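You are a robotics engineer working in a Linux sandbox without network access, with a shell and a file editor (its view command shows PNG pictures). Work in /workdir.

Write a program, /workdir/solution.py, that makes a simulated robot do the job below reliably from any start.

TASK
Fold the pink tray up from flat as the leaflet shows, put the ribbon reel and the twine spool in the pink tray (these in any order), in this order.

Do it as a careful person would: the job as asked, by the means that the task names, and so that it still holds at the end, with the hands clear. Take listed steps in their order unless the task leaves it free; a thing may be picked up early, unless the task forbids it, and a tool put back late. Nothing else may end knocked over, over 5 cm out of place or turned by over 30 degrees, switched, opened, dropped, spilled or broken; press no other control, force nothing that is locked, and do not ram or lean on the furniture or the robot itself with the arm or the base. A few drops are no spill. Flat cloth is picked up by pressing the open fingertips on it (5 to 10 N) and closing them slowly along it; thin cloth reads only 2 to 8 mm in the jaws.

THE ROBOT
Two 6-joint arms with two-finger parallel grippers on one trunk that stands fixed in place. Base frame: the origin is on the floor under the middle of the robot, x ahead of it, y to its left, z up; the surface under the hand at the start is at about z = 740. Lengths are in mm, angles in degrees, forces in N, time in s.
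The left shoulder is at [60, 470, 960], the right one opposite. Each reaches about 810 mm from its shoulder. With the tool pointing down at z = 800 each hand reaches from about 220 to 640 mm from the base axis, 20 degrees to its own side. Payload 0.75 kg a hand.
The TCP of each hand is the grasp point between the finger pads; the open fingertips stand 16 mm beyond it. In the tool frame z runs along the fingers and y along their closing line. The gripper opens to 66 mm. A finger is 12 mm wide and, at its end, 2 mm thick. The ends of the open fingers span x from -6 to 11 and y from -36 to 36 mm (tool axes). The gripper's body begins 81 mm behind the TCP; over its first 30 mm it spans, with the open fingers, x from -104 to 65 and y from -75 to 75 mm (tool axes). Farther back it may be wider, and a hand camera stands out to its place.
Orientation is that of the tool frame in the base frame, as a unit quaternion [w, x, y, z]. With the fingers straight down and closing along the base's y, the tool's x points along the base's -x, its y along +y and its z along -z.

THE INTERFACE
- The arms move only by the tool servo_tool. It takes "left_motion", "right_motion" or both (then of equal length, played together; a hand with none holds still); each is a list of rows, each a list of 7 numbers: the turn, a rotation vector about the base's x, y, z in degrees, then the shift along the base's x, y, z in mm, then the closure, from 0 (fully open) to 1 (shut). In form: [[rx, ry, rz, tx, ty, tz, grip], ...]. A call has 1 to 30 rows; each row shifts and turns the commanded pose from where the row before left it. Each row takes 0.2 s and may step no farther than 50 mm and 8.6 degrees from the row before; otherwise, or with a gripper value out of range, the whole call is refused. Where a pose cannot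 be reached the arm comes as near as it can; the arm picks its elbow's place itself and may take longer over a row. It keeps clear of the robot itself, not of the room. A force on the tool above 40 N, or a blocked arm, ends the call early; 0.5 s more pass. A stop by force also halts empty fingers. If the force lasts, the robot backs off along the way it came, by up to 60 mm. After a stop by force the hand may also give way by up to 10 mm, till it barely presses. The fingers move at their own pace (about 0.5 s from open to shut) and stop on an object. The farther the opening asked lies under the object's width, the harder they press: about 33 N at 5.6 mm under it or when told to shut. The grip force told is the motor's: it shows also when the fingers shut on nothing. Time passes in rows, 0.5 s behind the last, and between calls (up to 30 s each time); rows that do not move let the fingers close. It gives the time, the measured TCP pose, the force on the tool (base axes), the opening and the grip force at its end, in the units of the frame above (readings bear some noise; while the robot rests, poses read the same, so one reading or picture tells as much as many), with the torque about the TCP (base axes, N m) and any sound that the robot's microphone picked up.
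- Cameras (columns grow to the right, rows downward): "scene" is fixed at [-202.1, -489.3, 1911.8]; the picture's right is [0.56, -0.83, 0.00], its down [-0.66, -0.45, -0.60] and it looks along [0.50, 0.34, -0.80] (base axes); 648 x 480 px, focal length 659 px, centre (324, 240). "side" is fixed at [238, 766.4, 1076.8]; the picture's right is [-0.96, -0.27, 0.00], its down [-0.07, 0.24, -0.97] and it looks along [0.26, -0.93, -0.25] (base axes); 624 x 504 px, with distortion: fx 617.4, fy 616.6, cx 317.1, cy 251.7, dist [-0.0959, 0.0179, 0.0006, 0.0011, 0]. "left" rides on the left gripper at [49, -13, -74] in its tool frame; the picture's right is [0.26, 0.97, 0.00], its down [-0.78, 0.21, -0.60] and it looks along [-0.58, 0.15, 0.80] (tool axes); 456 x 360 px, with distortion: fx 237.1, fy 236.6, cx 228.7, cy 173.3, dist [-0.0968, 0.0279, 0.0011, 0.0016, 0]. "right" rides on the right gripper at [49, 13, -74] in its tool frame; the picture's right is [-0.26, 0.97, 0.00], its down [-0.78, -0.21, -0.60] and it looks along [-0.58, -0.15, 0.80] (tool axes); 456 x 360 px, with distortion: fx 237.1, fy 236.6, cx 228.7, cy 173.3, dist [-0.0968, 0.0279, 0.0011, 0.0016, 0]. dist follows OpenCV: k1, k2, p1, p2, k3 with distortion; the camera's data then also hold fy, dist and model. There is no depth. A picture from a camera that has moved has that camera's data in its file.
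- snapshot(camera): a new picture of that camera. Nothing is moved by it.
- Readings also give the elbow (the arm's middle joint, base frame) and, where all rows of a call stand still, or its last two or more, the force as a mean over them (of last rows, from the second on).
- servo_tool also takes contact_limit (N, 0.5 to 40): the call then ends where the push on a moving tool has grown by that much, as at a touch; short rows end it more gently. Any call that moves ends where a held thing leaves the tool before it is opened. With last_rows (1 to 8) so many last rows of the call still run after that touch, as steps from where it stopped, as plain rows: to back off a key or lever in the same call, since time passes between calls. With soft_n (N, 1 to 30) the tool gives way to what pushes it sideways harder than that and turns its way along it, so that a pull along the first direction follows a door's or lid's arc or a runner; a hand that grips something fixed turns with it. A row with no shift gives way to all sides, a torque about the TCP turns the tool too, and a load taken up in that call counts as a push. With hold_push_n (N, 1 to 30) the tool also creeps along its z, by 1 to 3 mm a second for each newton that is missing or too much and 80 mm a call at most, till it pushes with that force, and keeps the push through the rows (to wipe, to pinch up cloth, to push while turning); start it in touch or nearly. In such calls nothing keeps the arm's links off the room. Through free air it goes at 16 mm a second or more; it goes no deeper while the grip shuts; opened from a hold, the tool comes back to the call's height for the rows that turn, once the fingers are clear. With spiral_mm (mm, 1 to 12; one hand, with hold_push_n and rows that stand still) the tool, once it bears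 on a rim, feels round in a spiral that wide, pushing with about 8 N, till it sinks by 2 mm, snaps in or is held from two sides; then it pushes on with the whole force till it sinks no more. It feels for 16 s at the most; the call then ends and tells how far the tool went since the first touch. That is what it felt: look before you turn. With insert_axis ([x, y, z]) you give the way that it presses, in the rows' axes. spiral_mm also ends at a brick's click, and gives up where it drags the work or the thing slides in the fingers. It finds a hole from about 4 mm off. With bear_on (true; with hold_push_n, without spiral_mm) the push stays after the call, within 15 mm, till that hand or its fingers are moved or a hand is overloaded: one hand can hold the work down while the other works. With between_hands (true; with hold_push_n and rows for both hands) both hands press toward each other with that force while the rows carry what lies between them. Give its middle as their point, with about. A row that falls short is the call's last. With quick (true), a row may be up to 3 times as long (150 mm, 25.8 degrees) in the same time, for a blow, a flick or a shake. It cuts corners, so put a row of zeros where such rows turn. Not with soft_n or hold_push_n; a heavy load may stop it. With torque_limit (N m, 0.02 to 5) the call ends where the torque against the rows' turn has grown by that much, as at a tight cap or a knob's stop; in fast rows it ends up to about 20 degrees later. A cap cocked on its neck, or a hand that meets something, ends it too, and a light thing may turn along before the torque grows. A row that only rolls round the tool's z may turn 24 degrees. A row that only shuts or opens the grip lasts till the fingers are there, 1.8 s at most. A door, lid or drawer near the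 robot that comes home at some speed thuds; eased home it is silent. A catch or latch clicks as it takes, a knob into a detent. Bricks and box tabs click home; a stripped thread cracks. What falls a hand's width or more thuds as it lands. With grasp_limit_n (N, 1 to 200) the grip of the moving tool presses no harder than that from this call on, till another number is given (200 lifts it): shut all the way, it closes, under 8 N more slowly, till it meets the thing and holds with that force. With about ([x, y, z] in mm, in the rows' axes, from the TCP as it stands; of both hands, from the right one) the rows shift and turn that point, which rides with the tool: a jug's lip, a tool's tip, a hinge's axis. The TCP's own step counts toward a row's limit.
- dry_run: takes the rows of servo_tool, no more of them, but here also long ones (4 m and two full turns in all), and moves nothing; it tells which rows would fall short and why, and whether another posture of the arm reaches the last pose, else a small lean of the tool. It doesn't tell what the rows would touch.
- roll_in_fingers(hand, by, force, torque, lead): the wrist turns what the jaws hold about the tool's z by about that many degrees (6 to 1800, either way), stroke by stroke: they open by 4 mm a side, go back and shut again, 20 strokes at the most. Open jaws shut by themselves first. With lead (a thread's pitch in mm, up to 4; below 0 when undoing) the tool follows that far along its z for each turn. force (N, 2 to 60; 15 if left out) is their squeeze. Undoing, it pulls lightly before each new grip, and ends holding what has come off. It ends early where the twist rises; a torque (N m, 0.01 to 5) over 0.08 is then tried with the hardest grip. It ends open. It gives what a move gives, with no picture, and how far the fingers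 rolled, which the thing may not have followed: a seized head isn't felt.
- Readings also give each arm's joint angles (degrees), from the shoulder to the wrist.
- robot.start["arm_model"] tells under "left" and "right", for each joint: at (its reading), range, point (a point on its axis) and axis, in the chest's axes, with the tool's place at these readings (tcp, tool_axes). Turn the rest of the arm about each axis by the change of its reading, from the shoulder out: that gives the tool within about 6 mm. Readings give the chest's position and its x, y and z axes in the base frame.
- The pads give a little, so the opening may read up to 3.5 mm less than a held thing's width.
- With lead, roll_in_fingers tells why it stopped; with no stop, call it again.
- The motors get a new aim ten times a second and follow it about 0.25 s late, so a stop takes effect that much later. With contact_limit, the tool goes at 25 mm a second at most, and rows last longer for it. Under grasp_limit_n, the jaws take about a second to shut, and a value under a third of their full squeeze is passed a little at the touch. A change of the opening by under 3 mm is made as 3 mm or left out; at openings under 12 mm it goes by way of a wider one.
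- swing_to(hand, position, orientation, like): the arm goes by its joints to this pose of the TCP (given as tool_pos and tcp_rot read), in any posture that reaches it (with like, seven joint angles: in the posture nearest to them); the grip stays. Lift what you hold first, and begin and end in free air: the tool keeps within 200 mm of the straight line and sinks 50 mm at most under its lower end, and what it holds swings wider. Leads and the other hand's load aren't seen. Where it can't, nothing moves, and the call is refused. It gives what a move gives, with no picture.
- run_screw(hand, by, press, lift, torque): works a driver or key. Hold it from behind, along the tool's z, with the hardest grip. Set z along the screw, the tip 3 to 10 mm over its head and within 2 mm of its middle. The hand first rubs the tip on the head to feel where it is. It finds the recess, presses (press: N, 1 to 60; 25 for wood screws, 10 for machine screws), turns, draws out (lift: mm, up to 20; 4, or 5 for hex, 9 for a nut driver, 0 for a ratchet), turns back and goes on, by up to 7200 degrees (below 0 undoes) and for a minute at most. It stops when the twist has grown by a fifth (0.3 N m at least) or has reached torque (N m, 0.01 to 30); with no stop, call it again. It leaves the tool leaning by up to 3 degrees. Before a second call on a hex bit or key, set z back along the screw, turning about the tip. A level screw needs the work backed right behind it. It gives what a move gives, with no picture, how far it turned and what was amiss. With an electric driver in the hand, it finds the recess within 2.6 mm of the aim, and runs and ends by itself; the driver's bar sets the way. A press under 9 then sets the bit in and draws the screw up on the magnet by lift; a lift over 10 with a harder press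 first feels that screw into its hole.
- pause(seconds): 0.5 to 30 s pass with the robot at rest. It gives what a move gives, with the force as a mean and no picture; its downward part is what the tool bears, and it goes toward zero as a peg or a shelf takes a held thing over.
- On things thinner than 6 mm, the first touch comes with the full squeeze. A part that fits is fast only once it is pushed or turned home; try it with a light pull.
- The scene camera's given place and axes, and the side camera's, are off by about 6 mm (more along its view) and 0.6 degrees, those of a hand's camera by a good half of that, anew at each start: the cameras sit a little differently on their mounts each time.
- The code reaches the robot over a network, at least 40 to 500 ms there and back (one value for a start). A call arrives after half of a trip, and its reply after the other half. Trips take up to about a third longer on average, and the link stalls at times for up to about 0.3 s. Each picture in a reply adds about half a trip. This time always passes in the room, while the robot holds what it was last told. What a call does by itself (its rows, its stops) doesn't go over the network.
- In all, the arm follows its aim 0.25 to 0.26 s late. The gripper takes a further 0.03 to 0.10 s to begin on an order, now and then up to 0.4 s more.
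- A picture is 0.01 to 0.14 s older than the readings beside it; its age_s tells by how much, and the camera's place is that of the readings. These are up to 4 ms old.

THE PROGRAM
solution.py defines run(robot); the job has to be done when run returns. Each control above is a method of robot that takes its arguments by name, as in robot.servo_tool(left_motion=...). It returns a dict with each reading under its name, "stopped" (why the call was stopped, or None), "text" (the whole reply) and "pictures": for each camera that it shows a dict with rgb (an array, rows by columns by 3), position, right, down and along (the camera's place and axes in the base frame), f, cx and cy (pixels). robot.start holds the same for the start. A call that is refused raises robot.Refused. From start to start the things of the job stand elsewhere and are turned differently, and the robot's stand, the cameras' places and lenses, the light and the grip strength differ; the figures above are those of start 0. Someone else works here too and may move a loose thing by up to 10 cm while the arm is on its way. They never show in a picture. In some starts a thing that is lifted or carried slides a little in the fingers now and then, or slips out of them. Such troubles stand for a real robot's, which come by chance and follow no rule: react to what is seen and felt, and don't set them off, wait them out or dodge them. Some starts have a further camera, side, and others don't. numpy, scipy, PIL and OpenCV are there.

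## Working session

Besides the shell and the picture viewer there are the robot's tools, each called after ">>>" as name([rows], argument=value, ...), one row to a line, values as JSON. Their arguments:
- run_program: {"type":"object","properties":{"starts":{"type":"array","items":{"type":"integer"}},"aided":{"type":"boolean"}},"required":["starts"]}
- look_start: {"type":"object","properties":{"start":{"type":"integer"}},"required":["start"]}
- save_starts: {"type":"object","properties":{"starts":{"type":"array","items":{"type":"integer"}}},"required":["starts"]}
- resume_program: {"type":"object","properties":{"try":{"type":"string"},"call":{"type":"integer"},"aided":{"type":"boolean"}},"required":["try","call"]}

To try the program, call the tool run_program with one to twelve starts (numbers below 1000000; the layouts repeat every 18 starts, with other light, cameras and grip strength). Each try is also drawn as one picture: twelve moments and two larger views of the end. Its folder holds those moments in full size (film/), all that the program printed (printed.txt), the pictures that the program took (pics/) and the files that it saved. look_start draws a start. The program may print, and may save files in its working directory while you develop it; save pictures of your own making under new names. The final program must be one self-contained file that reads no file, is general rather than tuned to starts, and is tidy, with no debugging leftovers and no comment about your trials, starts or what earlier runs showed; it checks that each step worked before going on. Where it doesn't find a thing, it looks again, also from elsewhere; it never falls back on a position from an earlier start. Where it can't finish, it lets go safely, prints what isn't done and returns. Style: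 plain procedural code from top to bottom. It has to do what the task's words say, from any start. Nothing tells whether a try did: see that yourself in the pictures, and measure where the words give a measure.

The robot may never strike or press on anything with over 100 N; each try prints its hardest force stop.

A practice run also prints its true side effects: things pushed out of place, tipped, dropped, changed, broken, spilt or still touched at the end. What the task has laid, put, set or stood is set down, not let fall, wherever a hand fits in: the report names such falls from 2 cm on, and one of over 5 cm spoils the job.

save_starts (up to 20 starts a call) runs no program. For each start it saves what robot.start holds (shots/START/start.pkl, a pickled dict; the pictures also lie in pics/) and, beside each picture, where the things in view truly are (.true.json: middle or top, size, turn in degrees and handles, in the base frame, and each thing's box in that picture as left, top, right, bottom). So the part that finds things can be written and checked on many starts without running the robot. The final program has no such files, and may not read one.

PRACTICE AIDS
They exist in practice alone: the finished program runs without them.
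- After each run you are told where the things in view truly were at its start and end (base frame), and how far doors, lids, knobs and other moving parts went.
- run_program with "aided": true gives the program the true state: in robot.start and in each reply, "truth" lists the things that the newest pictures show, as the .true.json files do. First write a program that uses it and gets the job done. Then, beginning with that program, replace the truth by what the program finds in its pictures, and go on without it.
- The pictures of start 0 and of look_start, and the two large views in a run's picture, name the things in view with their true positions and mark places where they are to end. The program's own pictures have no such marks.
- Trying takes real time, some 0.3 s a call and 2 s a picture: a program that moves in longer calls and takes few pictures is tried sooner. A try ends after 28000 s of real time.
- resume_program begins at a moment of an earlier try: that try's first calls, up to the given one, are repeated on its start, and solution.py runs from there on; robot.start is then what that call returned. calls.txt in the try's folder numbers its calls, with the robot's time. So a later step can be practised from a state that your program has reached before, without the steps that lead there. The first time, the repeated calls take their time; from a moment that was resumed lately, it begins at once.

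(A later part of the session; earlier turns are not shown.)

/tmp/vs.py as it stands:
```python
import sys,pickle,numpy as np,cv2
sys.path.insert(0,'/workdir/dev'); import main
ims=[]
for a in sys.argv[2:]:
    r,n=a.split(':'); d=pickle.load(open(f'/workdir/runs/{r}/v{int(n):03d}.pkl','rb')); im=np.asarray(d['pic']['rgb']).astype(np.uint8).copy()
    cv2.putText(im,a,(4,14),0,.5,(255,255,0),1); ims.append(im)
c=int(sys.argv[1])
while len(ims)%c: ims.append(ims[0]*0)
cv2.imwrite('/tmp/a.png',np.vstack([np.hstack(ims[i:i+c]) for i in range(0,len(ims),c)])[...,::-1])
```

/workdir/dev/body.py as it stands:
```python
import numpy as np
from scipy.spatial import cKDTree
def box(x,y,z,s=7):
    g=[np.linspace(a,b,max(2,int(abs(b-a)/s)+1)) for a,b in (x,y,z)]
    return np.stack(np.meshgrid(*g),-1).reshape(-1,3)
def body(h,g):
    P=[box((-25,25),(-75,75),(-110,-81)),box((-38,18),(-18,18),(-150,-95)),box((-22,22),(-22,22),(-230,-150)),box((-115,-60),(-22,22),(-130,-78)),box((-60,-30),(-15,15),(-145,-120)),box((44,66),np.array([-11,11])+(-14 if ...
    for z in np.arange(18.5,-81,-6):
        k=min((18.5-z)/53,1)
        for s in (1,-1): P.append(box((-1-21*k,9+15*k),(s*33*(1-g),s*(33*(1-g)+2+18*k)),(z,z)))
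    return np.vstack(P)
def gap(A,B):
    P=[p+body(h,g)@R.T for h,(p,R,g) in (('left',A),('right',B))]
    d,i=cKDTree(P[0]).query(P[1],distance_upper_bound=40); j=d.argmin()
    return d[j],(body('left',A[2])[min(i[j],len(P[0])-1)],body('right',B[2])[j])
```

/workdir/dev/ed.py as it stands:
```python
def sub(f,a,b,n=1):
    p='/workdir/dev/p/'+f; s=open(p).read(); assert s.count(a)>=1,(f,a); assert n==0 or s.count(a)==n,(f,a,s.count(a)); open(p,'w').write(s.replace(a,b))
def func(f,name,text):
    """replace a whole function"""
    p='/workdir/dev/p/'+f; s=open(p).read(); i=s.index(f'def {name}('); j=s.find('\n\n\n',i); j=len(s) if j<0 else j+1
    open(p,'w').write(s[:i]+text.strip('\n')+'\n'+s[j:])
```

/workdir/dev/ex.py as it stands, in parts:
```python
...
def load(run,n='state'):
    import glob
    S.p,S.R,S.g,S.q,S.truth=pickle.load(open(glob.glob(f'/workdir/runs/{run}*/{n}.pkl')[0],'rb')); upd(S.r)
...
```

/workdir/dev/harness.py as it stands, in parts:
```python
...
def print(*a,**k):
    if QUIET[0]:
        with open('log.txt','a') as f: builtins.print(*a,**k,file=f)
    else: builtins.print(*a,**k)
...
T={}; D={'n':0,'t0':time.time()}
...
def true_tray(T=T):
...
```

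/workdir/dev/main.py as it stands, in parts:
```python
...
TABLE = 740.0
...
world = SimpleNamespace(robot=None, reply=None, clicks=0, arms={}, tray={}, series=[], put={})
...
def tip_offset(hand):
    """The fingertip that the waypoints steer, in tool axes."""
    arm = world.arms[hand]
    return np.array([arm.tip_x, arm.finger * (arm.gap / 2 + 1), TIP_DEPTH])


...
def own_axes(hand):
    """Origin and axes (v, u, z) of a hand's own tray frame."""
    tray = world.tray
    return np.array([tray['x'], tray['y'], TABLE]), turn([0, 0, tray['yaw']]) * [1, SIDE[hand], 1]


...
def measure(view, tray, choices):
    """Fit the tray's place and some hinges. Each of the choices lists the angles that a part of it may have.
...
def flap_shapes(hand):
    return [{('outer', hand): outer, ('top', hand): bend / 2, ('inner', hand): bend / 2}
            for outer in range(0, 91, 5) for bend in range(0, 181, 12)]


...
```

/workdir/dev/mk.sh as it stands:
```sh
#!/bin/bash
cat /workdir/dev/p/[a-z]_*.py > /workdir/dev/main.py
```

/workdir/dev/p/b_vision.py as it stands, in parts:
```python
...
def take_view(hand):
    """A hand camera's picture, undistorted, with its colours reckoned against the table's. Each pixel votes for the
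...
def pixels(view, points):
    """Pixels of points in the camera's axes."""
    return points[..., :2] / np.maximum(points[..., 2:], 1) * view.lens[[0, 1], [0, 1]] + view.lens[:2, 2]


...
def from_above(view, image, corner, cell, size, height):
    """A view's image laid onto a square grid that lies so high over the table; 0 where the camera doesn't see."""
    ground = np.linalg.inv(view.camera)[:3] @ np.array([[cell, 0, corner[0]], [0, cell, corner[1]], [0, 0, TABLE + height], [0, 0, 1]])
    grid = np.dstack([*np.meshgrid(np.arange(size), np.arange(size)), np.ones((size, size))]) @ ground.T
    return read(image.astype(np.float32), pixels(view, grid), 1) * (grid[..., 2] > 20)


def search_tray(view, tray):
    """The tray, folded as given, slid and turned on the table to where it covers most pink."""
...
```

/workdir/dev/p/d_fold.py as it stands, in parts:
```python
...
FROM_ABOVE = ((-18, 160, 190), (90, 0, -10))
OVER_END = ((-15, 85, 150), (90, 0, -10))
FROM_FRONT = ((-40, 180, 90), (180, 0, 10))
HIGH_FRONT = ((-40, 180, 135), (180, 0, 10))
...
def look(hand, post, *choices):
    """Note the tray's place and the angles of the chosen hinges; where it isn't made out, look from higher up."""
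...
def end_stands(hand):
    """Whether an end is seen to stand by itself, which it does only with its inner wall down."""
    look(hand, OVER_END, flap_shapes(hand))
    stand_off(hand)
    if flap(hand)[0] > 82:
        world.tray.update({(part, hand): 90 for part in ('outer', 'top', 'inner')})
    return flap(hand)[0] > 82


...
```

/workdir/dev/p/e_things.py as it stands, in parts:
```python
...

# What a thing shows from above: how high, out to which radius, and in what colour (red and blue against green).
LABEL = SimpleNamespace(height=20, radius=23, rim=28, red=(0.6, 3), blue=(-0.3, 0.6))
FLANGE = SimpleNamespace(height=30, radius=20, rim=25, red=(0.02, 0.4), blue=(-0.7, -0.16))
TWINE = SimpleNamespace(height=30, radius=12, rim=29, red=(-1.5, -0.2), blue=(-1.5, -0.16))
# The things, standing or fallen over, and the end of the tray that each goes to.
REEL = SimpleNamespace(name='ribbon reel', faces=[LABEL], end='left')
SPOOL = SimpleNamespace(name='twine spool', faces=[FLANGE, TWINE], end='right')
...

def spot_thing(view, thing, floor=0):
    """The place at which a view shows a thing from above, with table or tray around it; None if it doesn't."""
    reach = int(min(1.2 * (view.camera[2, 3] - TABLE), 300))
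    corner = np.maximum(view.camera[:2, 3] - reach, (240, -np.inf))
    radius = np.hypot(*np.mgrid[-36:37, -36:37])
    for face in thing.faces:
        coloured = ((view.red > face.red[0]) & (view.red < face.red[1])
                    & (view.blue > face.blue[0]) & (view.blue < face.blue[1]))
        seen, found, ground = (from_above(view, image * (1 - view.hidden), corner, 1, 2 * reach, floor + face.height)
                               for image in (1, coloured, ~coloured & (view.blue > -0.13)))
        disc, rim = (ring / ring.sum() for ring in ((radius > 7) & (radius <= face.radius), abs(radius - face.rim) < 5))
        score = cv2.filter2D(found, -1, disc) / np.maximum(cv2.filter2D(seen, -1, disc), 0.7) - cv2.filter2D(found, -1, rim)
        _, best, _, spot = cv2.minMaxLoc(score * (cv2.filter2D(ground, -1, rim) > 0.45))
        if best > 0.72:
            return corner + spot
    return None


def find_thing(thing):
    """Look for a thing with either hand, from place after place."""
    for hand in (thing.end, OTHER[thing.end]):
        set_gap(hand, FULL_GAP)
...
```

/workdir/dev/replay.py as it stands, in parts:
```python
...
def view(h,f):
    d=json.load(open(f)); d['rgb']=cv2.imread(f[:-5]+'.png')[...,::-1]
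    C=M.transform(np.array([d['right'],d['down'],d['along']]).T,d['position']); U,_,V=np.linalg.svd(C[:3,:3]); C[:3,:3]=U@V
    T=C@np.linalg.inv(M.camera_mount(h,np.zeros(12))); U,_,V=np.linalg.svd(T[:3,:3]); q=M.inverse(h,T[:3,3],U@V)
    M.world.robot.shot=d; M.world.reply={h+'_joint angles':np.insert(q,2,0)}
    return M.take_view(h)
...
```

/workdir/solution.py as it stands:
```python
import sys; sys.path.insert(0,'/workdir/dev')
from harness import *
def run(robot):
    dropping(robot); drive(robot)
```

View /tmp/a.png

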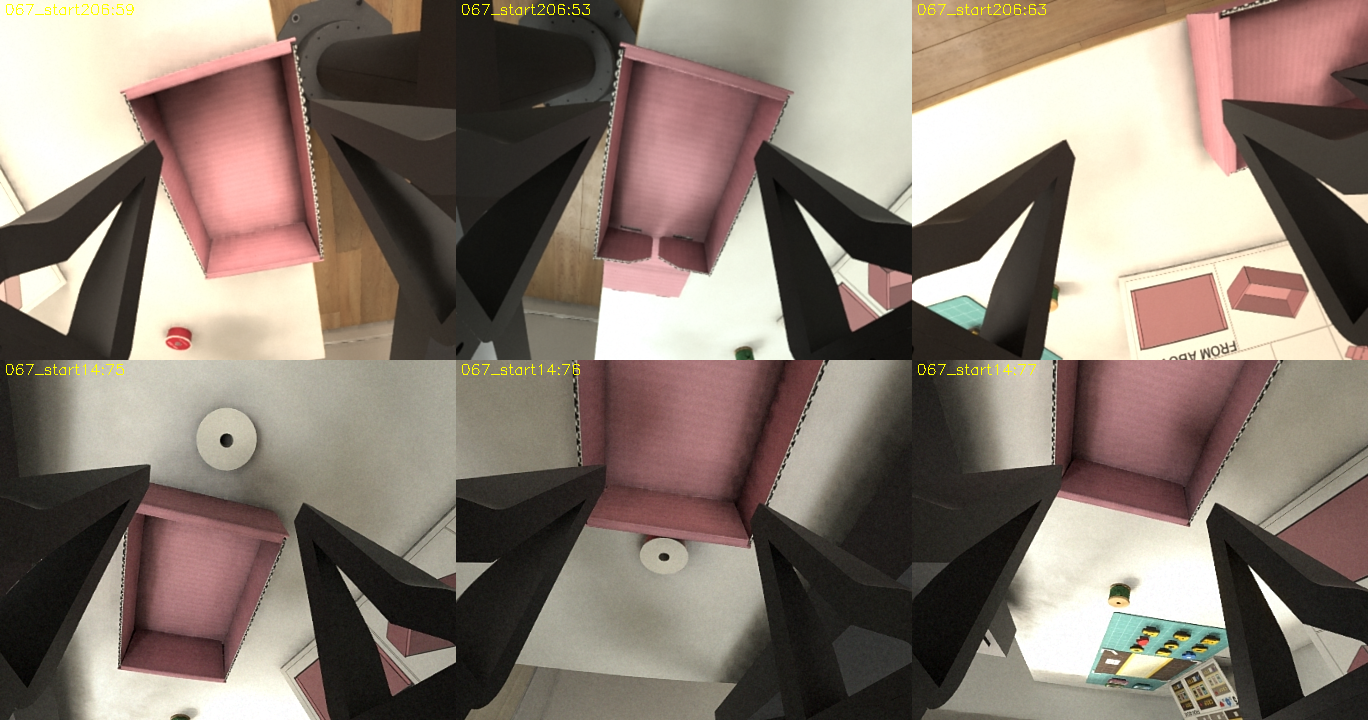

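```bash
cd /workdir; grep -h " o[LR]=[0-9-]*/" runs/06[0-9]_start*/log.txt | sed 's/|.*//' | awk '{for(i=1;i<=NF;i++) if($i ~ /^o[LR]=/){split(substr($i,4),a,"/"); if(a[2]>25) printf "%s %s; ", $6,$i}}'; echo; ls runs/067_start14/film
```

```text
y=-6/-10 oL=90/90; y=-15/-14 oR=92/90; y=-3/-5 oL=92/90; y=0/-9 oR=78/90; y=1/-9 oR=78/90; y=-10/-8 oR=92/90; y=-17/-14 oR=90/90; y=-16/-14 oR=90/90; y=-23/-21 oR=90/90; y=-4/-4 oL=93/90; y=-8/-4 oR=90/90; y=-7/-10 oL=91/90; y=-12/-11 oR=91/90; y=-8/-14 oL=90/90; y=-6/-15 oR=81/90; y=-1/-15 oR=78/90; y=-13/-15 oR=90/90; y=-11/-19 oR=82/90; y=-24/-24 oR=90/90; y=-7/-11 oL=91/90; y=-14/-13 oR=92/90; y=-8/-14 oL=91/90; y=-2/-14 oR=79/90; y=2/-14 oR=76/90; y=-10/-14 oR=89/90; y=-13/-19 oR=86/90; y=-17/-20 oR=91/90; y=-11/-24 oR=79/90; y=-12/-24 oR=81/90; y=-19/-24 oR=89/90; y=-15/-29 oR=78/90; y=-8/-8 oL=90/90; y=-12/-9 oR=90/90; y=-7/-12 oL=90/90; y=-10/-13 oR=85/90; y=-8/-14 oL=90/90; y=-18/-19 oR=91/90; 
00_0s.png
01_37s.png
02_73s.png
03_109s.png
04_190s.png
05_289s.png
06_364s.png
07_508s.png
08_702s.png
09_865s.png
10_1012s.png
11_1147s.png
```

```bash
cd /workdir; cat > /tmp/f1.py <<'E'
import sys,glob,pickle; sys.path.insert(0,'/workdir/dev')
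import harness as H, numpy as np
M=H.M
for f in sorted(glob.glob('runs/0[56]*_start*/v*.pkl')):
    if f[5:8]<'051': continue
    try: d=pickle.load(open(f,'rb'))
    except Exception as e: continue
    t=H.true_tray(d['truth']); h=d['cam']
    if h not in M.HANDS or ('outer',h) not in t: continue
    if 25<t['outer',h]<86:
        M.world.tray=d['tray']; M.world.arms=d['arms']; o,A=M.own_axes(h); a=d['arms'][h]
        print(f[5:-4],h[0],[round(t[p,h]) for p in('outer','top','inner')],(A.T@(a.place+a.rotation@M.tip_offset(h)-o)).round())
E
python3 /tmp/f1.py; cat dev/record.py
```

```text
051_start1/v050 l [53, 28, 71] [ -0. 160. 140.]
051_start1/v052 l [53, 28, 71] [-40. 180.  90.]
051_start1/v055 l [44, 28, 71] [-40. 180.  90.]
051_start2/v050 l [51, 34, 71] [ -0. 160. 140.]
051_start2/v052 l [51, 34, 71] [-40. 180.  90.]
051_start2/v058 l [25, 34, 71] [-40. 180.  90.]
051_start2/v059 l [25, 34, 72] [ -0. 160. 140.]
051_start4/v050 l [51, 34, 70] [  0. 160. 140.]
051_start4/v052 l [51, 34, 70] [-40. 180.  90.]
051_start4/v053 l [43, 34, 70] [ -0. 160. 140.]
051_start4/v055 l [43, 34, 70] [-40. 180.  90.]
051_start8/v051 l [51, 34, 71] [  0. 160. 140.]
051_start8/v053 l [51, 34, 71] [-40. 180.  90.]
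051_start8/v055 l [49, 34, 71] [-40. 180.  90.]
053_start4/v001 l [51, 34, 70] [  0. 160. 140.]
053_start4/v003 l [51, 34, 70] [ -0. 160. 140.]
053_start4/v004 l [51, 34, 70] [ -0. 160. 140.]
053_start4/v005 l [51, 34, 70] [-40. 180. 135.]
053_start4/v006 l [51, 34, 72] [  0. 160. 140.]
053_start4/v007 l [51, 34, 72] [  0. 160. 140.]
053_start4/v009 l [51, 34, 72] [  0. 160. 140.]
053_start4/v010 l [51, 34, 72] [-40. 180. 135.]
053_start4/v011 l [51, 34, 72] [ -0. 160. 140.]
053_start4/v012 l [51, 34, 72] [  0. 160. 140.]
053_start4/v014 l [51, 34, 72] [  0. 160. 140.]
053_start4/v015 l [51, 34, 72] [-40. 180. 135.]
053_start4/v016 l [51, 34, 72] [ -0. 160. 140.]
053_start4/v017 l [51, 34, 72] [  0. 160. 140.]
053_start4/v019 l [51, 34, 72] [  0. 160. 140.]
053_start4/v020 l [51, 34, 72] [-40. 180. 135.]
053_start4/v021 l [51, 34, 73] [  0. 160. 140.]
054_start1/v064 r [52, 56, 58] [ -0. 160. 140.]
054_start1/v065 r [52, 56, 58] [ -0. 160. 140.]
054_start1/v066 r [52, 56, 58] [ -0. 160. 140.]
054_start1/v067 r [52, 56, 58] [  0. 160. 140.]
054_start1/v068 r [52, 56, 58] [-40. 180. 135.]
054_start2/v053 l [50, 43, 42] [  0. 160. 140.]
054_start2/v055 l [50, 43, 42] [ -0. 160. 140.]
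054_start2/v056 l [50, 43, 42] [-40. 180. 135.]
054_start2/v057 l [50, 49, 40] [ -0. 160. 140.]
054_start2/v059 l [50, 49, 40] [ -0. 160. 140.]
054_start2/v060 l [50, 49, 40] [-40. 180. 135.]
054_start2/v061 l [50, 33, 72] [  0. 160. 140.]
054_start2/v063 l [50, 33, 72] [ -0. 160. 140.]
054_start2/v064 l [50, 33, 72] [-40. 180. 135.]
054_start2/v065 l [52, 44, 72] [  0. 160. 140.]
054_start8/v059 r [52, 57, 52] [ -0. 160. 140.]
054_start8/v060 r [52, 57, 52] [  0. 160. 140.]
054_start8/v061 r [52, 57, 52] [ -0. 160. 140.]
054_start8/v062 r [52, 57, 52] [ -0. 160. 140.]
054_start8/v063 r [52, 57, 52] [-40. 180. 135.]
062_start5/v055 l [52, 57, 51] [  0. 160. 140.]
062_start5/v057 l [52, 57, 51] [  0. 160. 140.]
062_start5/v058 l [52, 57, 51] [-40. 180. 135.]
"""Play a finished try again on its pictures with the code that ran it, and record each look."""
import sys,copy,importlib.util,builtins
sys.path.insert(0,'/workdir/dev')
run=sys.argv[1]
spec=importlib.util.spec_from_file_location('main',f'/workdir/runs/{run}/solution.py'); m=importlib.util.module_from_spec(spec); sys.modules['main']=m; spec.loader.exec_module(m)
from replay import *
S=shots(run); log=[]; cur={'i':-1}
class Rb:
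    Refused=KeyError
    start={h+'_joint angles':[30,20,0,80,0,90,0] for h in M.HANDS}
    def rep(s,**k):
        r={'stopped':None,'text':'','heard':'click' if cur.get('press') else None}
        for h in M.HANDS:
            a=M.world.arms[h]; r[h+'_joint angles']=np.insert(a.joints-a.errors[:6],2,0); r[h+'_finger_gap']=a.gap
        return r
    servo_tool=swing_to=pause=rep
    def snapshot(s,camera): return {'pictures':{camera:s.shot}}
tv=M.take_view
def take(h):
    cur['i']+=1
    if cur['i']>=len(S) or S[cur['i']][1]!=h: raise SystemExit(f'{run} out of step at {cur["i"]}')
    keep=M.world.reply; M.take_view=tv; v=view(h,S[cur['i']][2]); M.take_view=take; M.world.reply=keep; cur['v']=v; return v
M.take_view=take; M.holds=lambda h,*t: M.world.arms[h].gap==0
pe=M.press_end
def press(h): cur['press']=1; pe(h); cur['press']=0
M.press_end=press
lk=M.look
def look(h,post,*ch):
    prior=dict(M.world.tray); i=cur['i']; fr=sys._getframe(1).f_code.co_name; ok=False
    try: lk(h,post,*ch); ok=True
    finally: log.append(dict(n=S[i+1][0],tries=cur['i']-i,hand=h,by=fr,prior=prior,choices=ch,got=dict(M.world.tray),ok=ok,errors=M.world.arms[h].errors.copy()))
M.look=look
swings=[seg.count('swing_to') for seg in open(f'/workdir/runs/{run}/calls.txt').read().split('snapshot')[1:]]
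def bring_tray(x,y,slack):
    while True:
        M.look('right',M.FROM_END)
        if swings[cur['i']]!=3: return M.stand_off('right')
        M.drag_tray(x,y)
M.bring_tray=bring_tray
try: M.run(Rb()); print(run,'used',cur['i']+1,'of',len(S))
finally: pickle.dump(log,open(f'/workdir/dev/cache/{run}_looks.pkl','wb'))
```

```bash
cd /workdir; nproc; cat > /tmp/f2.py <<'E'
import sys,glob,pickle; sys.path.insert(0,'/workdir/dev')
import harness as H, numpy as np
from multiprocessing import Pool
M=H.M
class Fake:
    def snapshot(s,camera): return {'pictures':{camera:s.shot}}
def load(f):
    d=pickle.load(open(f,'rb')); M.world.tray=d['tray']; M.world.arms=d['arms']; M.world.reply=d['reply']; M.world.series=[0,0]
    M.world.robot=Fake(); M.world.robot.shot=d['pic']; return d
def job(f):
    try: d=load(f)
    except Exception: return
    t=H.true_tray(d['truth']); h=d['cam']
    if h not in M.HANDS or ('outer',h) not in t or t['outer',h]<25: return
    o,A=M.own_axes(h); a=d['arms'][h]; p=(A.T@(a.place+a.rotation@M.tip_offset(h)-o)).round()
    post=[n for n in ('FROM_END','FROM_ABOVE','OVER_END','HIGH_FRONT') if np.abs(p-getattr(M,n)[0]).max()<3]
    if not post or np.ndim(getattr(a,'brightest',0))==0: return
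    M.world.tray={**d['tray'],**{(q,h):90 for q in('outer','top','inner')}}
    v=M.take_view(h); tr,q=M.measure(v,M.world.tray,[M.flap_shapes(h)])
    if q<.99: tr,q=max((tr,q),M.measure(v,M.search_tray(v,M.world.tray),[M.flap_shapes(h)]),key=lambda f:f[1])
    return post[0],t['outer',h]>86,h,tr['outer',h]-t['outer',h],tr['y']-t['y'],q,f
if __name__=='__main__':
    fs=[f for f in sorted(glob.glob('runs/0[56]*_start*/v*.pkl')) if f[5:8]>='051' and (int(f[-7:-4])<75)]
    R=[r for r in Pool(8).map(job,fs,8) if r]
    for k in sorted({r[:3] for r in R}):
        S=[r for r in R if r[:3]==k]; print(k,len(S),'outer err',np.percentile([r[3] for r in S],[0,10,50,90,100]),'y',np.percentile([r[4] for r in S],[0,50,100]),'q %.2f'%min(r[5] for r in S))
E
OMP_NUM_THREADS=1 timeout 570 python3 /tmp/f2.py
```

```text
2
('FROM_ABOVE', True, 'right') 7 outer err [-1.3 -0.8  0.1  0.5  0.6] y [-2.7  1.8  3.9] q 1.06
('FROM_END', False, 'left') 28 outer err [-2.9 -1.2 -0.5  1.   1.5] y [2.  4.3 7.1] q 1.07
('FROM_END', False, 'right') 8 outer err [-2.3 -1.9  0.4  4.   5.4] y [-3.5  1.7  5.4] q 1.06
('FROM_END', True, 'left') 41 outer err [-1.4 -0.7 -0.   0.9  1.2] y [-3.6  2.2  6. ] q 1.01
('FROM_END', True, 'right') 40 outer err [-25.6  -2.2  -0.3   1.   35.6] y [-5.5  1.1 14.4] q 1.02
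('HIGH_FRONT', False, 'left') 8 outer err [-3.2 -1.7  1.3  2.   2.2] y [2.6 5.  6.4] q 1.05
('HIGH_FRONT', False, 'right') 2 outer err [-0.8 -0.7 -0.5 -0.3 -0.3] y [0.9 3.  5.1] q 1.07
('HIGH_FRONT', True, 'left') 2 outer err [-0.1 -0.1  0.   0.1  0.1] y [1.7 3.1 4.5] q 1.06
('HIGH_FRONT', True, 'right') 5 outer err [-0.6 -0.3  0.4  1.3  1.4] y [-2.3  3.   4.4] q 1.06
('OVER_END', True, 'left') 10 outer err [0.6 0.7 1.3 2.2 3. ] y [0.1 4.3 6.3] q 1.04
('OVER_END', True, 'right') 23 outer err [-12.1 -11.3  -3.8   1.4   2.2] y [-4.5  3.  14.3] q 1.00
```

```bash
cd /workdir; python3 /tmp/vs.py 4 067_start213:68 067_start201:70 067_start17:70 067_start1:70 067_start1:69 067_start1:71 067_start1:72 067_start1:73 067_start14:78 067_start14:80 067_start14:81 067_start14:82
```

```text
(no output)
```

View /tmp/a.png

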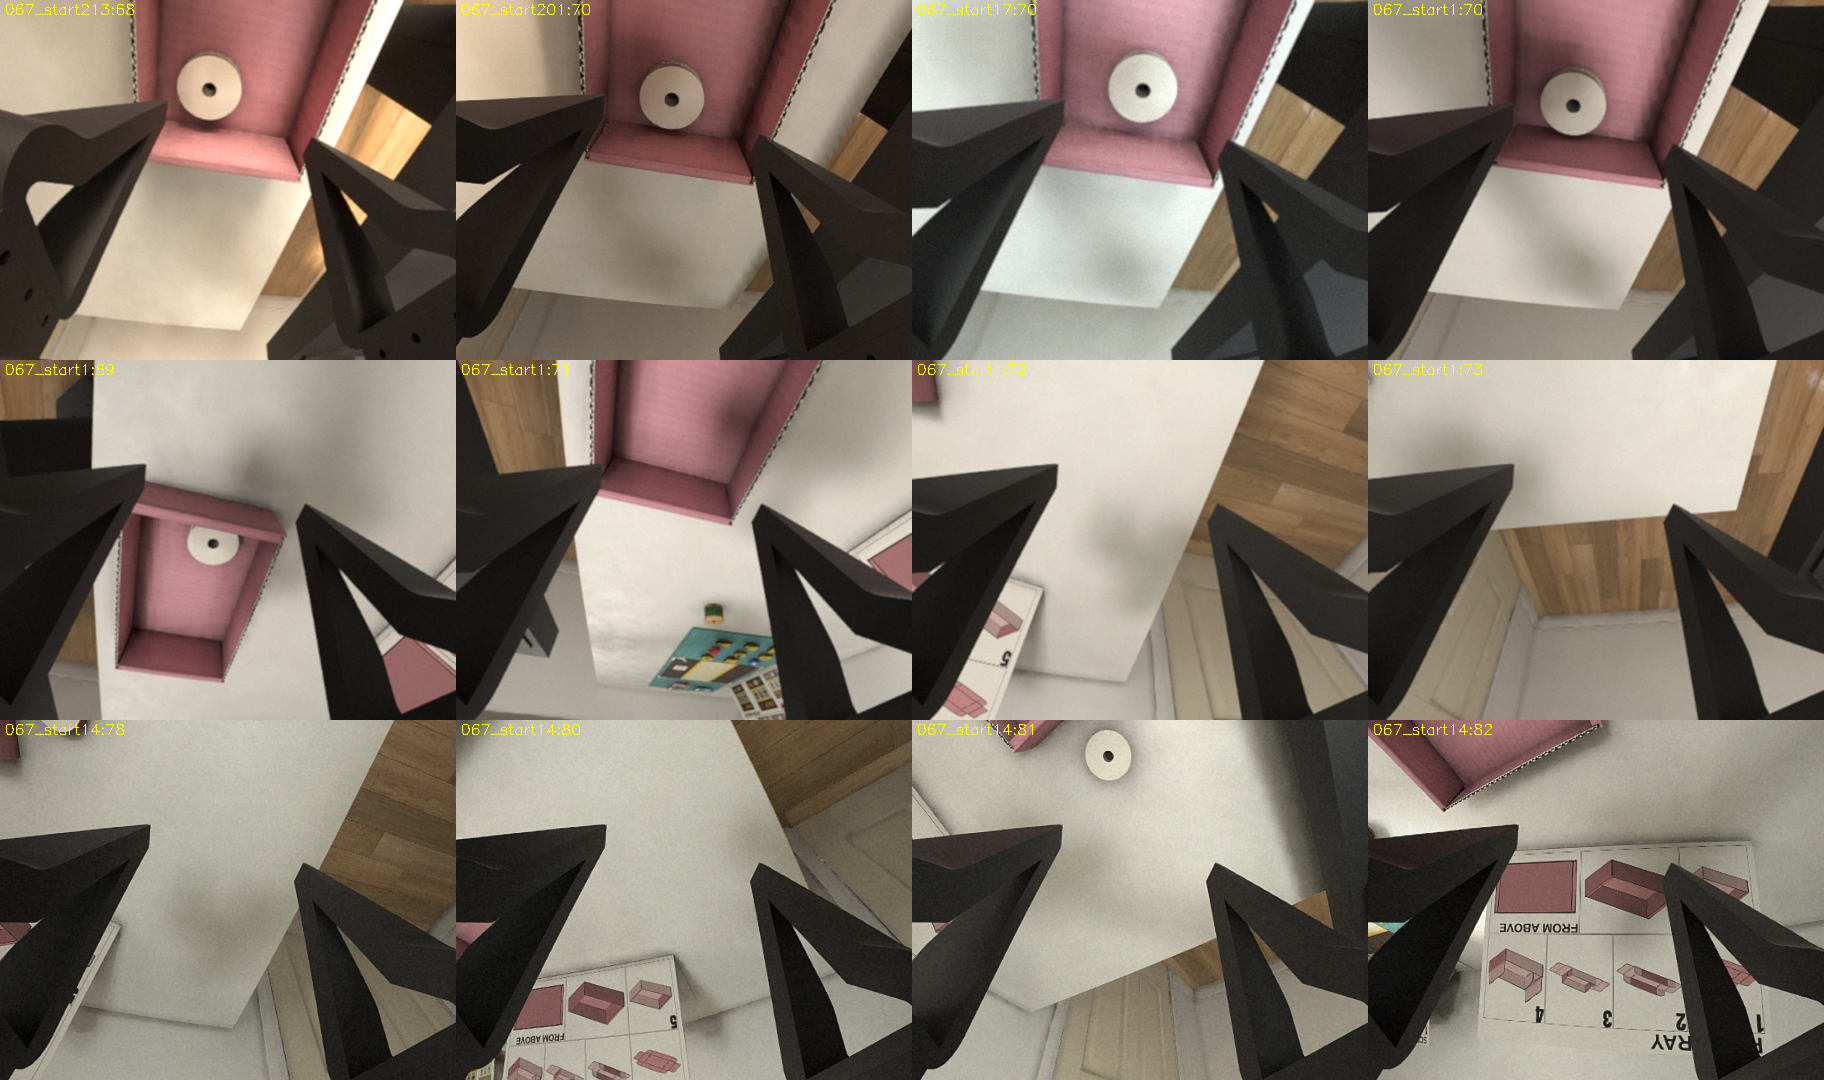

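```bash
cd /workdir; cat dev/body.py | head -30; cat dev/ed.py; grep -h "^ spot" runs/067_start*/log.txt | grep -v None | awk '{print $4}' | sort | uniq -c
```

```text
import numpy as np
from scipy.spatial import cKDTree
def box(x,y,z,s=7):
    g=[np.linspace(a,b,max(2,int(abs(b-a)/s)+1)) for a,b in (x,y,z)]
    return np.stack(np.meshgrid(*g),-1).reshape(-1,3)
def body(h,g):
    P=[box((-25,25),(-75,75),(-110,-81)),box((-38,18),(-18,18),(-150,-95)),box((-22,22),(-22,22),(-230,-150)),box((-115,-60),(-22,22),(-130,-78)),box((-60,-30),(-15,15),(-145,-120)),box((44,66),np.array([-11,11])+(-14 if h=='left' else 14),(-93,-71))]
    for z in np.arange(18.5,-81,-6):
        k=min((18.5-z)/53,1)
        for s in (1,-1): P.append(box((-1-21*k,9+15*k),(s*33*(1-g),s*(33*(1-g)+2+18*k)),(z,z)))
    return np.vstack(P)
def gap(A,B):
    P=[p+body(h,g)@R.T for h,(p,R,g) in (('left',A),('right',B))]
    d,i=cKDTree(P[0]).query(P[1],distance_upper_bound=40); j=d.argmin()
    return d[j],(body('left',A[2])[min(i[j],len(P[0])-1)],body('right',B[2])[j])
def sub(f,a,b,n=1):
    p='/workdir/dev/p/'+f; s=open(p).read(); assert s.count(a)>=1,(f,a); assert n==0 or s.count(a)==n,(f,a,s.count(a)); open(p,'w').write(s.replace(a,b))
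def func(f,name,text):
    """replace a whole function"""
    p='/workdir/dev/p/'+f; s=open(p).read(); i=s.index(f'def {name}('); j=s.find('\n\n\n',i); j=len(s) if j<0 else j+1
    open(p,'w').write(s[:i]+text.strip('\n')+'\n'+s[j:])
     51 ribbo
     33 twine
```

```bash
cd /workdir; cp -r dev/p dev/p067; cat > /tmp/ed1.py <<'E'
import sys; sys.path.insert(0,'/workdir/dev')
from ed import *
sub('d_fold.py',"OVER_END = ((-15, 85, 150), (90, 0, -10))\n","")
sub('d_fold.py',"look(hand, OVER_END, flap_shapes(hand))","look(hand, HIGH_FRONT, flap_shapes(hand))")
sub('e_things.py',"""# What a thing shows from above: how high, out to which radius, and in what colour (red and blue against green).
LABEL = SimpleNamespace(height=20, radius=23, rim=28, red=(0.6, 3), blue=(-0.3, 0.6))
""","""# What a thing shows from above: how high, out to which radius, in what colour (red and blue against green), and at
# which radius that colour has ended. The reel's back is as pale as the table, and is known by its dark hole.
LABEL = SimpleNamespace(height=20, radius=23, rim=28, red=(0.6, 3), blue=(-0.3, 0.6))
BACK = SimpleNamespace(height=20, radius=22, rim=0, red=(-0.12, 0.16), blue=(-0.25, 0.08))
""")
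sub('e_things.py',"faces=[LABEL], end","faces=[LABEL, BACK], end")
func('e_things.py','spot_thing','''
def spot_thing(view, thing, floor=0):
    """The place at which a view shows a thing from above, with table or tray around it; None if it doesn't."""
    reach = int(min(1.2 * (view.camera[2, 3] - TABLE), 300))
    corner = np.maximum(view.camera[:2, 3] - reach, (240, -np.inf))
    radius = np.hypot(*np.mgrid[-36:37, -36:37])
    for face in thing.faces:
        coloured = ((view.red > face.red[0]) & (view.red < face.red[1])
                    & (view.blue > face.blue[0]) & (view.blue < face.blue[1]))
        if face is BACK:
            coloured &= view.rgb[..., 1] > 0.7 * cv2.dilate(view.rgb[..., 1], np.ones((31, 31)))
        seen, found, ground = (from_above(view, image * (1 - view.hidden), corner, 1, 2 * reach, floor + face.height)
                               for image in (1, coloured, ~coloured & (view.blue > -0.13)))
        disc, rim = (ring / ring.sum() for ring in ((radius > 8) & (radius <= face.radius), abs(radius - face.rim) < 5))
        filled = cv2.filter2D(found, -1, disc)
        score = filled / np.maximum(cv2.filter2D(seen, -1, disc), 0.7) - cv2.filter2D(found, -1, rim)
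        _, best, _, spot = cv2.minMaxLoc(score * (filled > 0.96 if face is BACK else cv2.filter2D(ground, -1, rim) > 0.45))
        if best > 0.72:
            return corner + spot
    return None
''')
E
python3 /tmp/ed1.py; dev/mk.sh; cat > /tmp/f3.py <<'E'
import sys,glob,pickle; sys.path.insert(0,'/tmp')
from f2 import *
from types import SimpleNamespace as NS
def job(f):
    try: d=load(f)
    except Exception: return
    h=d['cam']
    if h not in M.HANDS: return
    v=M.take_view(h); t=d['truth'].get('ribbon reel'); p=M.spot_thing(v,NS(faces=[M.BACK]))
    if p is not None: return f[5:-4],p.round(),t and (t['centre'],t.get('tilt'))
if __name__=='__main__':
    fs=[f for f in sorted(glob.glob('runs/067_start*/v*.pkl')) if 30<int(f[-7:-4])<100 and (int(f[-7:-4])>55 or int(f[-7:-4])%4==0)]
    print(len(fs))
    for r in Pool(2).map(job,fs,8):
        if r: print(*r)
E
OMP_NUM_THREADS=1 timeout 570 python3 /tmp/f3.py
```

```text
469
067_start1/v052 [665. 383.] ([473.0, 233.0, 750.0], 0)
067_start1/v063 [616. 485.] ([473.0, 233.0, 750.0], 0)
067_start1/v070 [366.  55.] ([410.0, 54.0, 838.0], 0)
067_start1/v083 [366.  56.] ([410.0, 54.0, 838.0], 0)
067_start1/v085 [617. 485.] ([410.0, 54.0, 838.0], 0)
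067_start1/v096 [367.  55.] ([410.0, 54.0, 838.0], 0)
067_start14/v061 [ 510. -166.] ([376.0, 326.0, 750.0], 0)
067_start14/v075 [350. 145.] ([349.0, 91.0, 835.0], 0)
067_start14/v076 [352. 146.] ([349.0, 91.0, 835.0], 0)
067_start14/v081 [351. 146.] ([349.0, 91.0, 835.0], 0)
067_start14/v087 [350. 147.] ([349.0, 91.0, 835.0], 0)
067_start14/v088 [350. 144.] ([349.0, 91.0, 835.0], 0)
067_start14/v089 [351. 146.] ([349.0, 91.0, 835.0], 0)
067_start14/v094 [351. 144.] ([349.0, 91.0, 835.0], 0)
067_start14/v098 [ 682. -169.] ([349.0, 91.0, 835.0], 0)
067_start17/v069 [351.  45.] ([348.0, 50.0, 753.0], 180)
067_start17/v070 [350.  48.] ([348.0, 50.0, 753.0], 180)
067_start17/v082 [350.  44.] ([348.0, 50.0, 753.0], 180)
067_start17/v083 [351.  48.] ([348.0, 50.0, 753.0], 180)
067_start17/v095 [351.  44.] ([348.0, 50.0, 753.0], 180)
067_start17/v096 [350.  48.] ([348.0, 50.0, 753.0], 180)
067_start199/v052 [669. 386.] ([473.0, 233.0, 750.0], 0)
067_start199/v058 [ 666. -404.] ([473.0, 233.0, 750.0], 0)
067_start201/v052 [533. 139.] ([446.0, 265.0, 750.0], 0)
067_start201/v069 [365.  49.] ([366.0, 51.0, 753.0], 180)
067_start201/v070 [363.  52.] ([366.0, 51.0, 753.0], 180)
067_start201/v076 [ 571. -178.] ([366.0, 51.0, 753.0], 180)
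067_start201/v082 [364.  49.] ([366.0, 51.0, 753.0], 180)
067_start201/v083 [363.  52.] ([366.0, 51.0, 753.0], 180)
067_start201/v089 [ 571. -178.] ([366.0, 51.0, 753.0], 180)
067_start201/v095 [364.  49.] ([366.0, 51.0, 753.0], 180)
067_start201/v096 [362.  52.] ([366.0, 51.0, 753.0], 180)
067_start206/v052 [677. 390.] ([548.0, 305.0, 750.0], 0)
067_start206/v057 [ 672. -412.] ([548.0, 305.0, 750.0], 0)
067_start206/v066 [ 314. -176.] ([548.0, 305.0, 750.0], 0)
067_start206/v072 [ 779. -477.] ([548.0, 305.0, 750.0], 0)
067_start207/v052 [688. 396.] ([463.0, 372.0, 750.0], 0)
067_start207/v058 [ 673. -219.] ([463.0, 372.0, 750.0], 0)
067_start207/v059 [ 673. -217.] ([463.0, 372.0, 750.0], 0)
067_start207/v064 [458. 129.] ([463.0, 372.0, 750.0], 0)
067_start207/v075 [420. 170.] ([348.0, 187.0, 750.0], 0)
067_start207/v082 [ 392. -436.] ([349.0, 30.0, 753.0], 0)
067_start207/v088 [ 299. -461.] ([349.0, 30.0, 753.0], 0)
067_start207/v090 [458. 164.] ([349.0, 30.0, 753.0], 0)
067_start207/v092 [ 353. -257.] ([349.0, 30.0, 753.0], 0)
067_start213/v052 [689. 114.] ([488.0, 401.0, 750.0], 0)
067_start213/v067 [371.  44.] ([373.0, 43.0, 753.0], 180)
067_start213/v068 [371.  46.] ([373.0, 43.0, 753.0], 180)
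067_start213/v080 [371.  44.] ([373.0, 43.0, 753.0], 180)
067_start213/v081 [370.  47.] ([373.0, 43.0, 753.0], 180)
067_start213/v093 [372.  44.] ([373.0, 43.0, 753.0], 180)
067_start213/v094 [370.  47.] ([373.0, 43.0, 753.0], 180)
067_start213/v098 [640. 302.] ([373.0, 43.0, 753.0], 180)
```

```bash
cd /workdir; cat > /tmp/f4.py <<'E'
import sys,glob,pickle,cv2; sys.path.insert(0,'/tmp')
from f2 import *
from types import SimpleNamespace as NS
ims=[]
for a in sys.argv[1:]:
    r,n=a.split(':'); d=load(f'runs/067_start{r}/v{int(n):03d}.pkl'); v=M.take_view(d['cam']); p=M.spot_thing(v,NS(faces=[M.BACK]))
    im=np.clip(v.rgb,0,255).astype(np.uint8).copy()
    if p is not None: cv2.circle(im,M.pixels(v,(np.linalg.inv(v.camera)@[*p,760,1])[:3]).round().astype(int),14,(0,255,0),1)
    ims.append(im)
cv2.imwrite('/tmp/a.png',np.vstack([np.hstack(ims[i:i+3]) for i in range(0,len(ims),3)])[...,::-1])
E
python3 /tmp/f4.py 207:64 207:82 207:88 201:76 1:85 206:66
```

```text
(no output)
```

View /tmp/a.png

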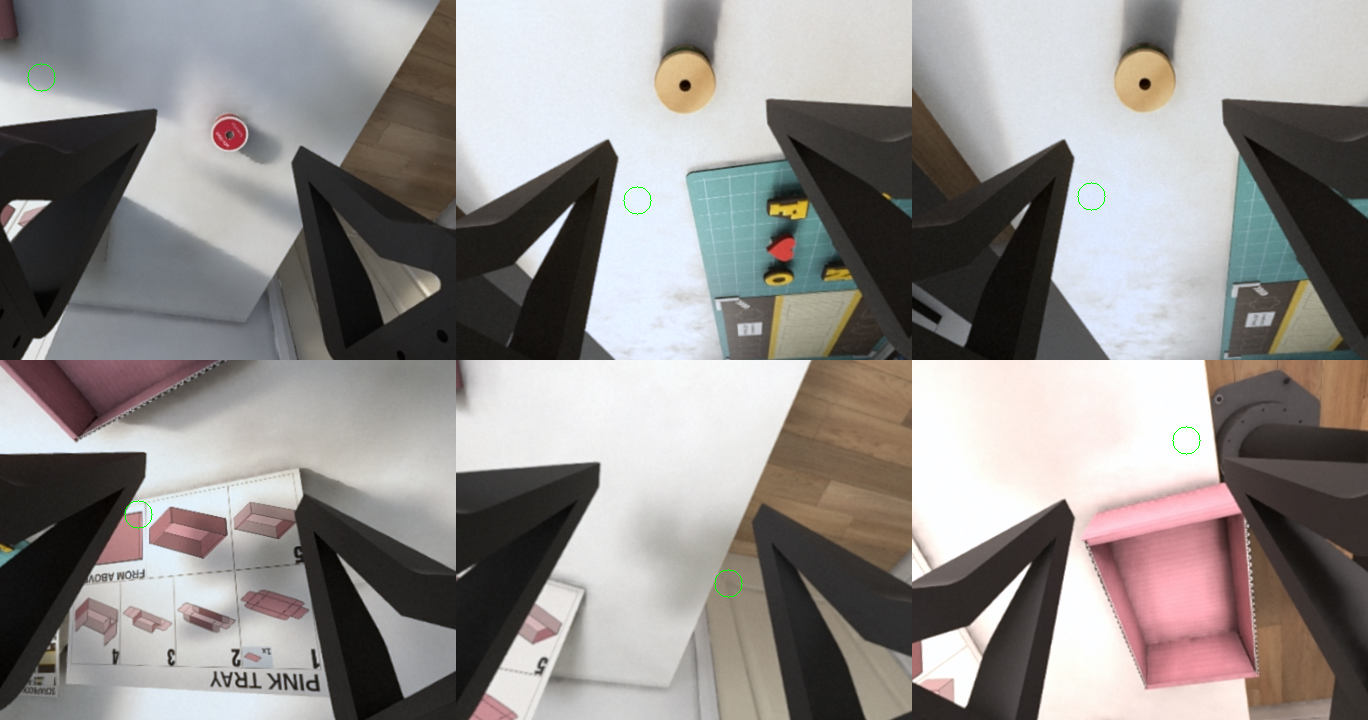

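```bash
cd /workdir; cat > /tmp/ed1.py <<'E'
import sys; sys.path.insert(0,'/workdir/dev')
from ed import *
sub('e_things.py',"""# What a thing shows from above: how high, out to which radius, in what colour (red and blue against green), and at
# which radius that colour has ended. The reel's back is as pale as the table, and is known by its dark hole.
""","""# What a thing shows from above: how high, out to which radius, in what colour (red and blue against green), and at
# which radius that colour is absent. The reel's back is as pale as the table, and is known by its dark hole.
""")
sub('e_things.py',"red=(-0.12, 0.16), blue=(-0.25, 0.08)","red=(-0.2, 0.2), blue=(-0.3, 0.15)")
func('e_things.py','spot_thing','''
def face_scores(view, face, corner, size, floor):
    """How well each millimetre of a square over the table does as the middle of a face, up to 1."""
    radius = np.hypot(*np.mgrid[-36:37, -36:37])
    disc, rim = (radius > 8) & (radius <= face.radius), abs(radius - face.rim) < 5
    shown = view.hidden == 0
    coloured = (view.red > face.red[0]) & (view.red < face.red[1]) & (view.blue > face.blue[0]) & (view.blue < face.blue[1])

    def share(image, ring):
        return cv2.filter2D(from_above(view, image, corner, 1, size, floor + face.height), -1, ring / ring.sum())

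    if face is BACK:
        dark = view.rgb[..., 1] < 0.65 * cv2.dilate(view.rgb[..., 1], np.ones((31, 31)))
        return share(dark, rim) * (share(shown & coloured & ~dark, disc) > 0.96)
    score = share(shown & coloured, disc) / np.maximum(share(shown, disc), 0.7) - share(shown & coloured, rim)
    return score * (share(shown & ~coloured & (view.blue > -0.13), rim) > 0.45)


def spot_thing(view, thing, floor=0):
    """The place at which a view shows a thing from above, with table or tray around it; None if it doesn't."""
    reach = int(min(1.2 * (view.camera[2, 3] - TABLE), 300))
    corner = np.maximum(view.camera[:2, 3] - reach, (240, -np.inf))
    for face in thing.faces:
        _, best, _, spot = cv2.minMaxLoc(face_scores(view, face, corner, 2 * reach, floor))
        if best > 0.72:
            return corner + spot
    return None
''')
E
python3 /tmp/ed1.py; dev/mk.sh; OMP_NUM_THREADS=1 timeout 570 python3 /tmp/f3.py | awk '{printf "%s %s %s %s; ", substr($1,10),$2,$3,$4}'
```

```text
   ; 1/v058 [ 667. -151.]; 1/v069 [367. 51.] ([410.0,; 1/v070 [367. 56.] ([410.0,; 1/v082 [367. 50.] ([410.0,; 1/v083 [367. 57.] ([410.0,; 1/v095 [367. 50.] ([410.0,; 1/v096 [367. 56.] ([410.0,; 14/v075 [351. 145.] ([349.0,; 14/v076 [352. 146.] ([349.0,; 14/v081 [351. 146.] ([349.0,; 14/v087 [350. 147.] ([349.0,; 14/v088 [351. 145.] ([349.0,; 14/v089 [352. 146.] ([349.0,; 14/v094 [351. 144.] ([349.0,; 17/v059 [459. 176.] ([468.0,; 17/v069 [351. 45.] ([348.0,; 17/v070 [351. 48.] ([348.0,; 17/v082 [350. 44.] ([348.0,; 17/v083 [351. 48.] ([348.0,; 17/v095 [351. 44.] ([348.0,; 17/v096 [350. 48.] ([348.0,; 199/v058 [ 667. -151.]; 199/v075 [430. 187.] ([357.0,; 200/v056 [ 508. -110.]; 201/v069 [364. 51.] ([366.0,; 201/v070 [363. 54.] ([366.0,; 201/v072 [599. 481.] ([366.0,; 201/v076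 [ 571. -178.]; 201/v082 [364. 51.] ([366.0,; 201/v083 [364. 53.] ([366.0,; 201/v089 [ 571. -178.]; 201/v095 [364. 51.] ([366.0,; 201/v096 [363. 54.] ([366.0,; 201/v098 [599. 485.] ([366.0,; 213/v052 [689. 113.] ([488.0,; 213/v067 [371. 44.] ([373.0,; 213/v068 [370. 47.] ([373.0,; 213/v080 [371. 44.] ([373.0,; 213/v081 [370. 47.] ([373.0,; 213/v093 [371. 44.] ([373.0,; 213/v094 [370. 47.] ([373.0,; 4/v089 [ 761. -170.]; 
```

```bash
cd /workdir; python3 /tmp/f4.py 17:59 199:75 200:56 201:72 201:76 1:58
```

```text
(no output)
```

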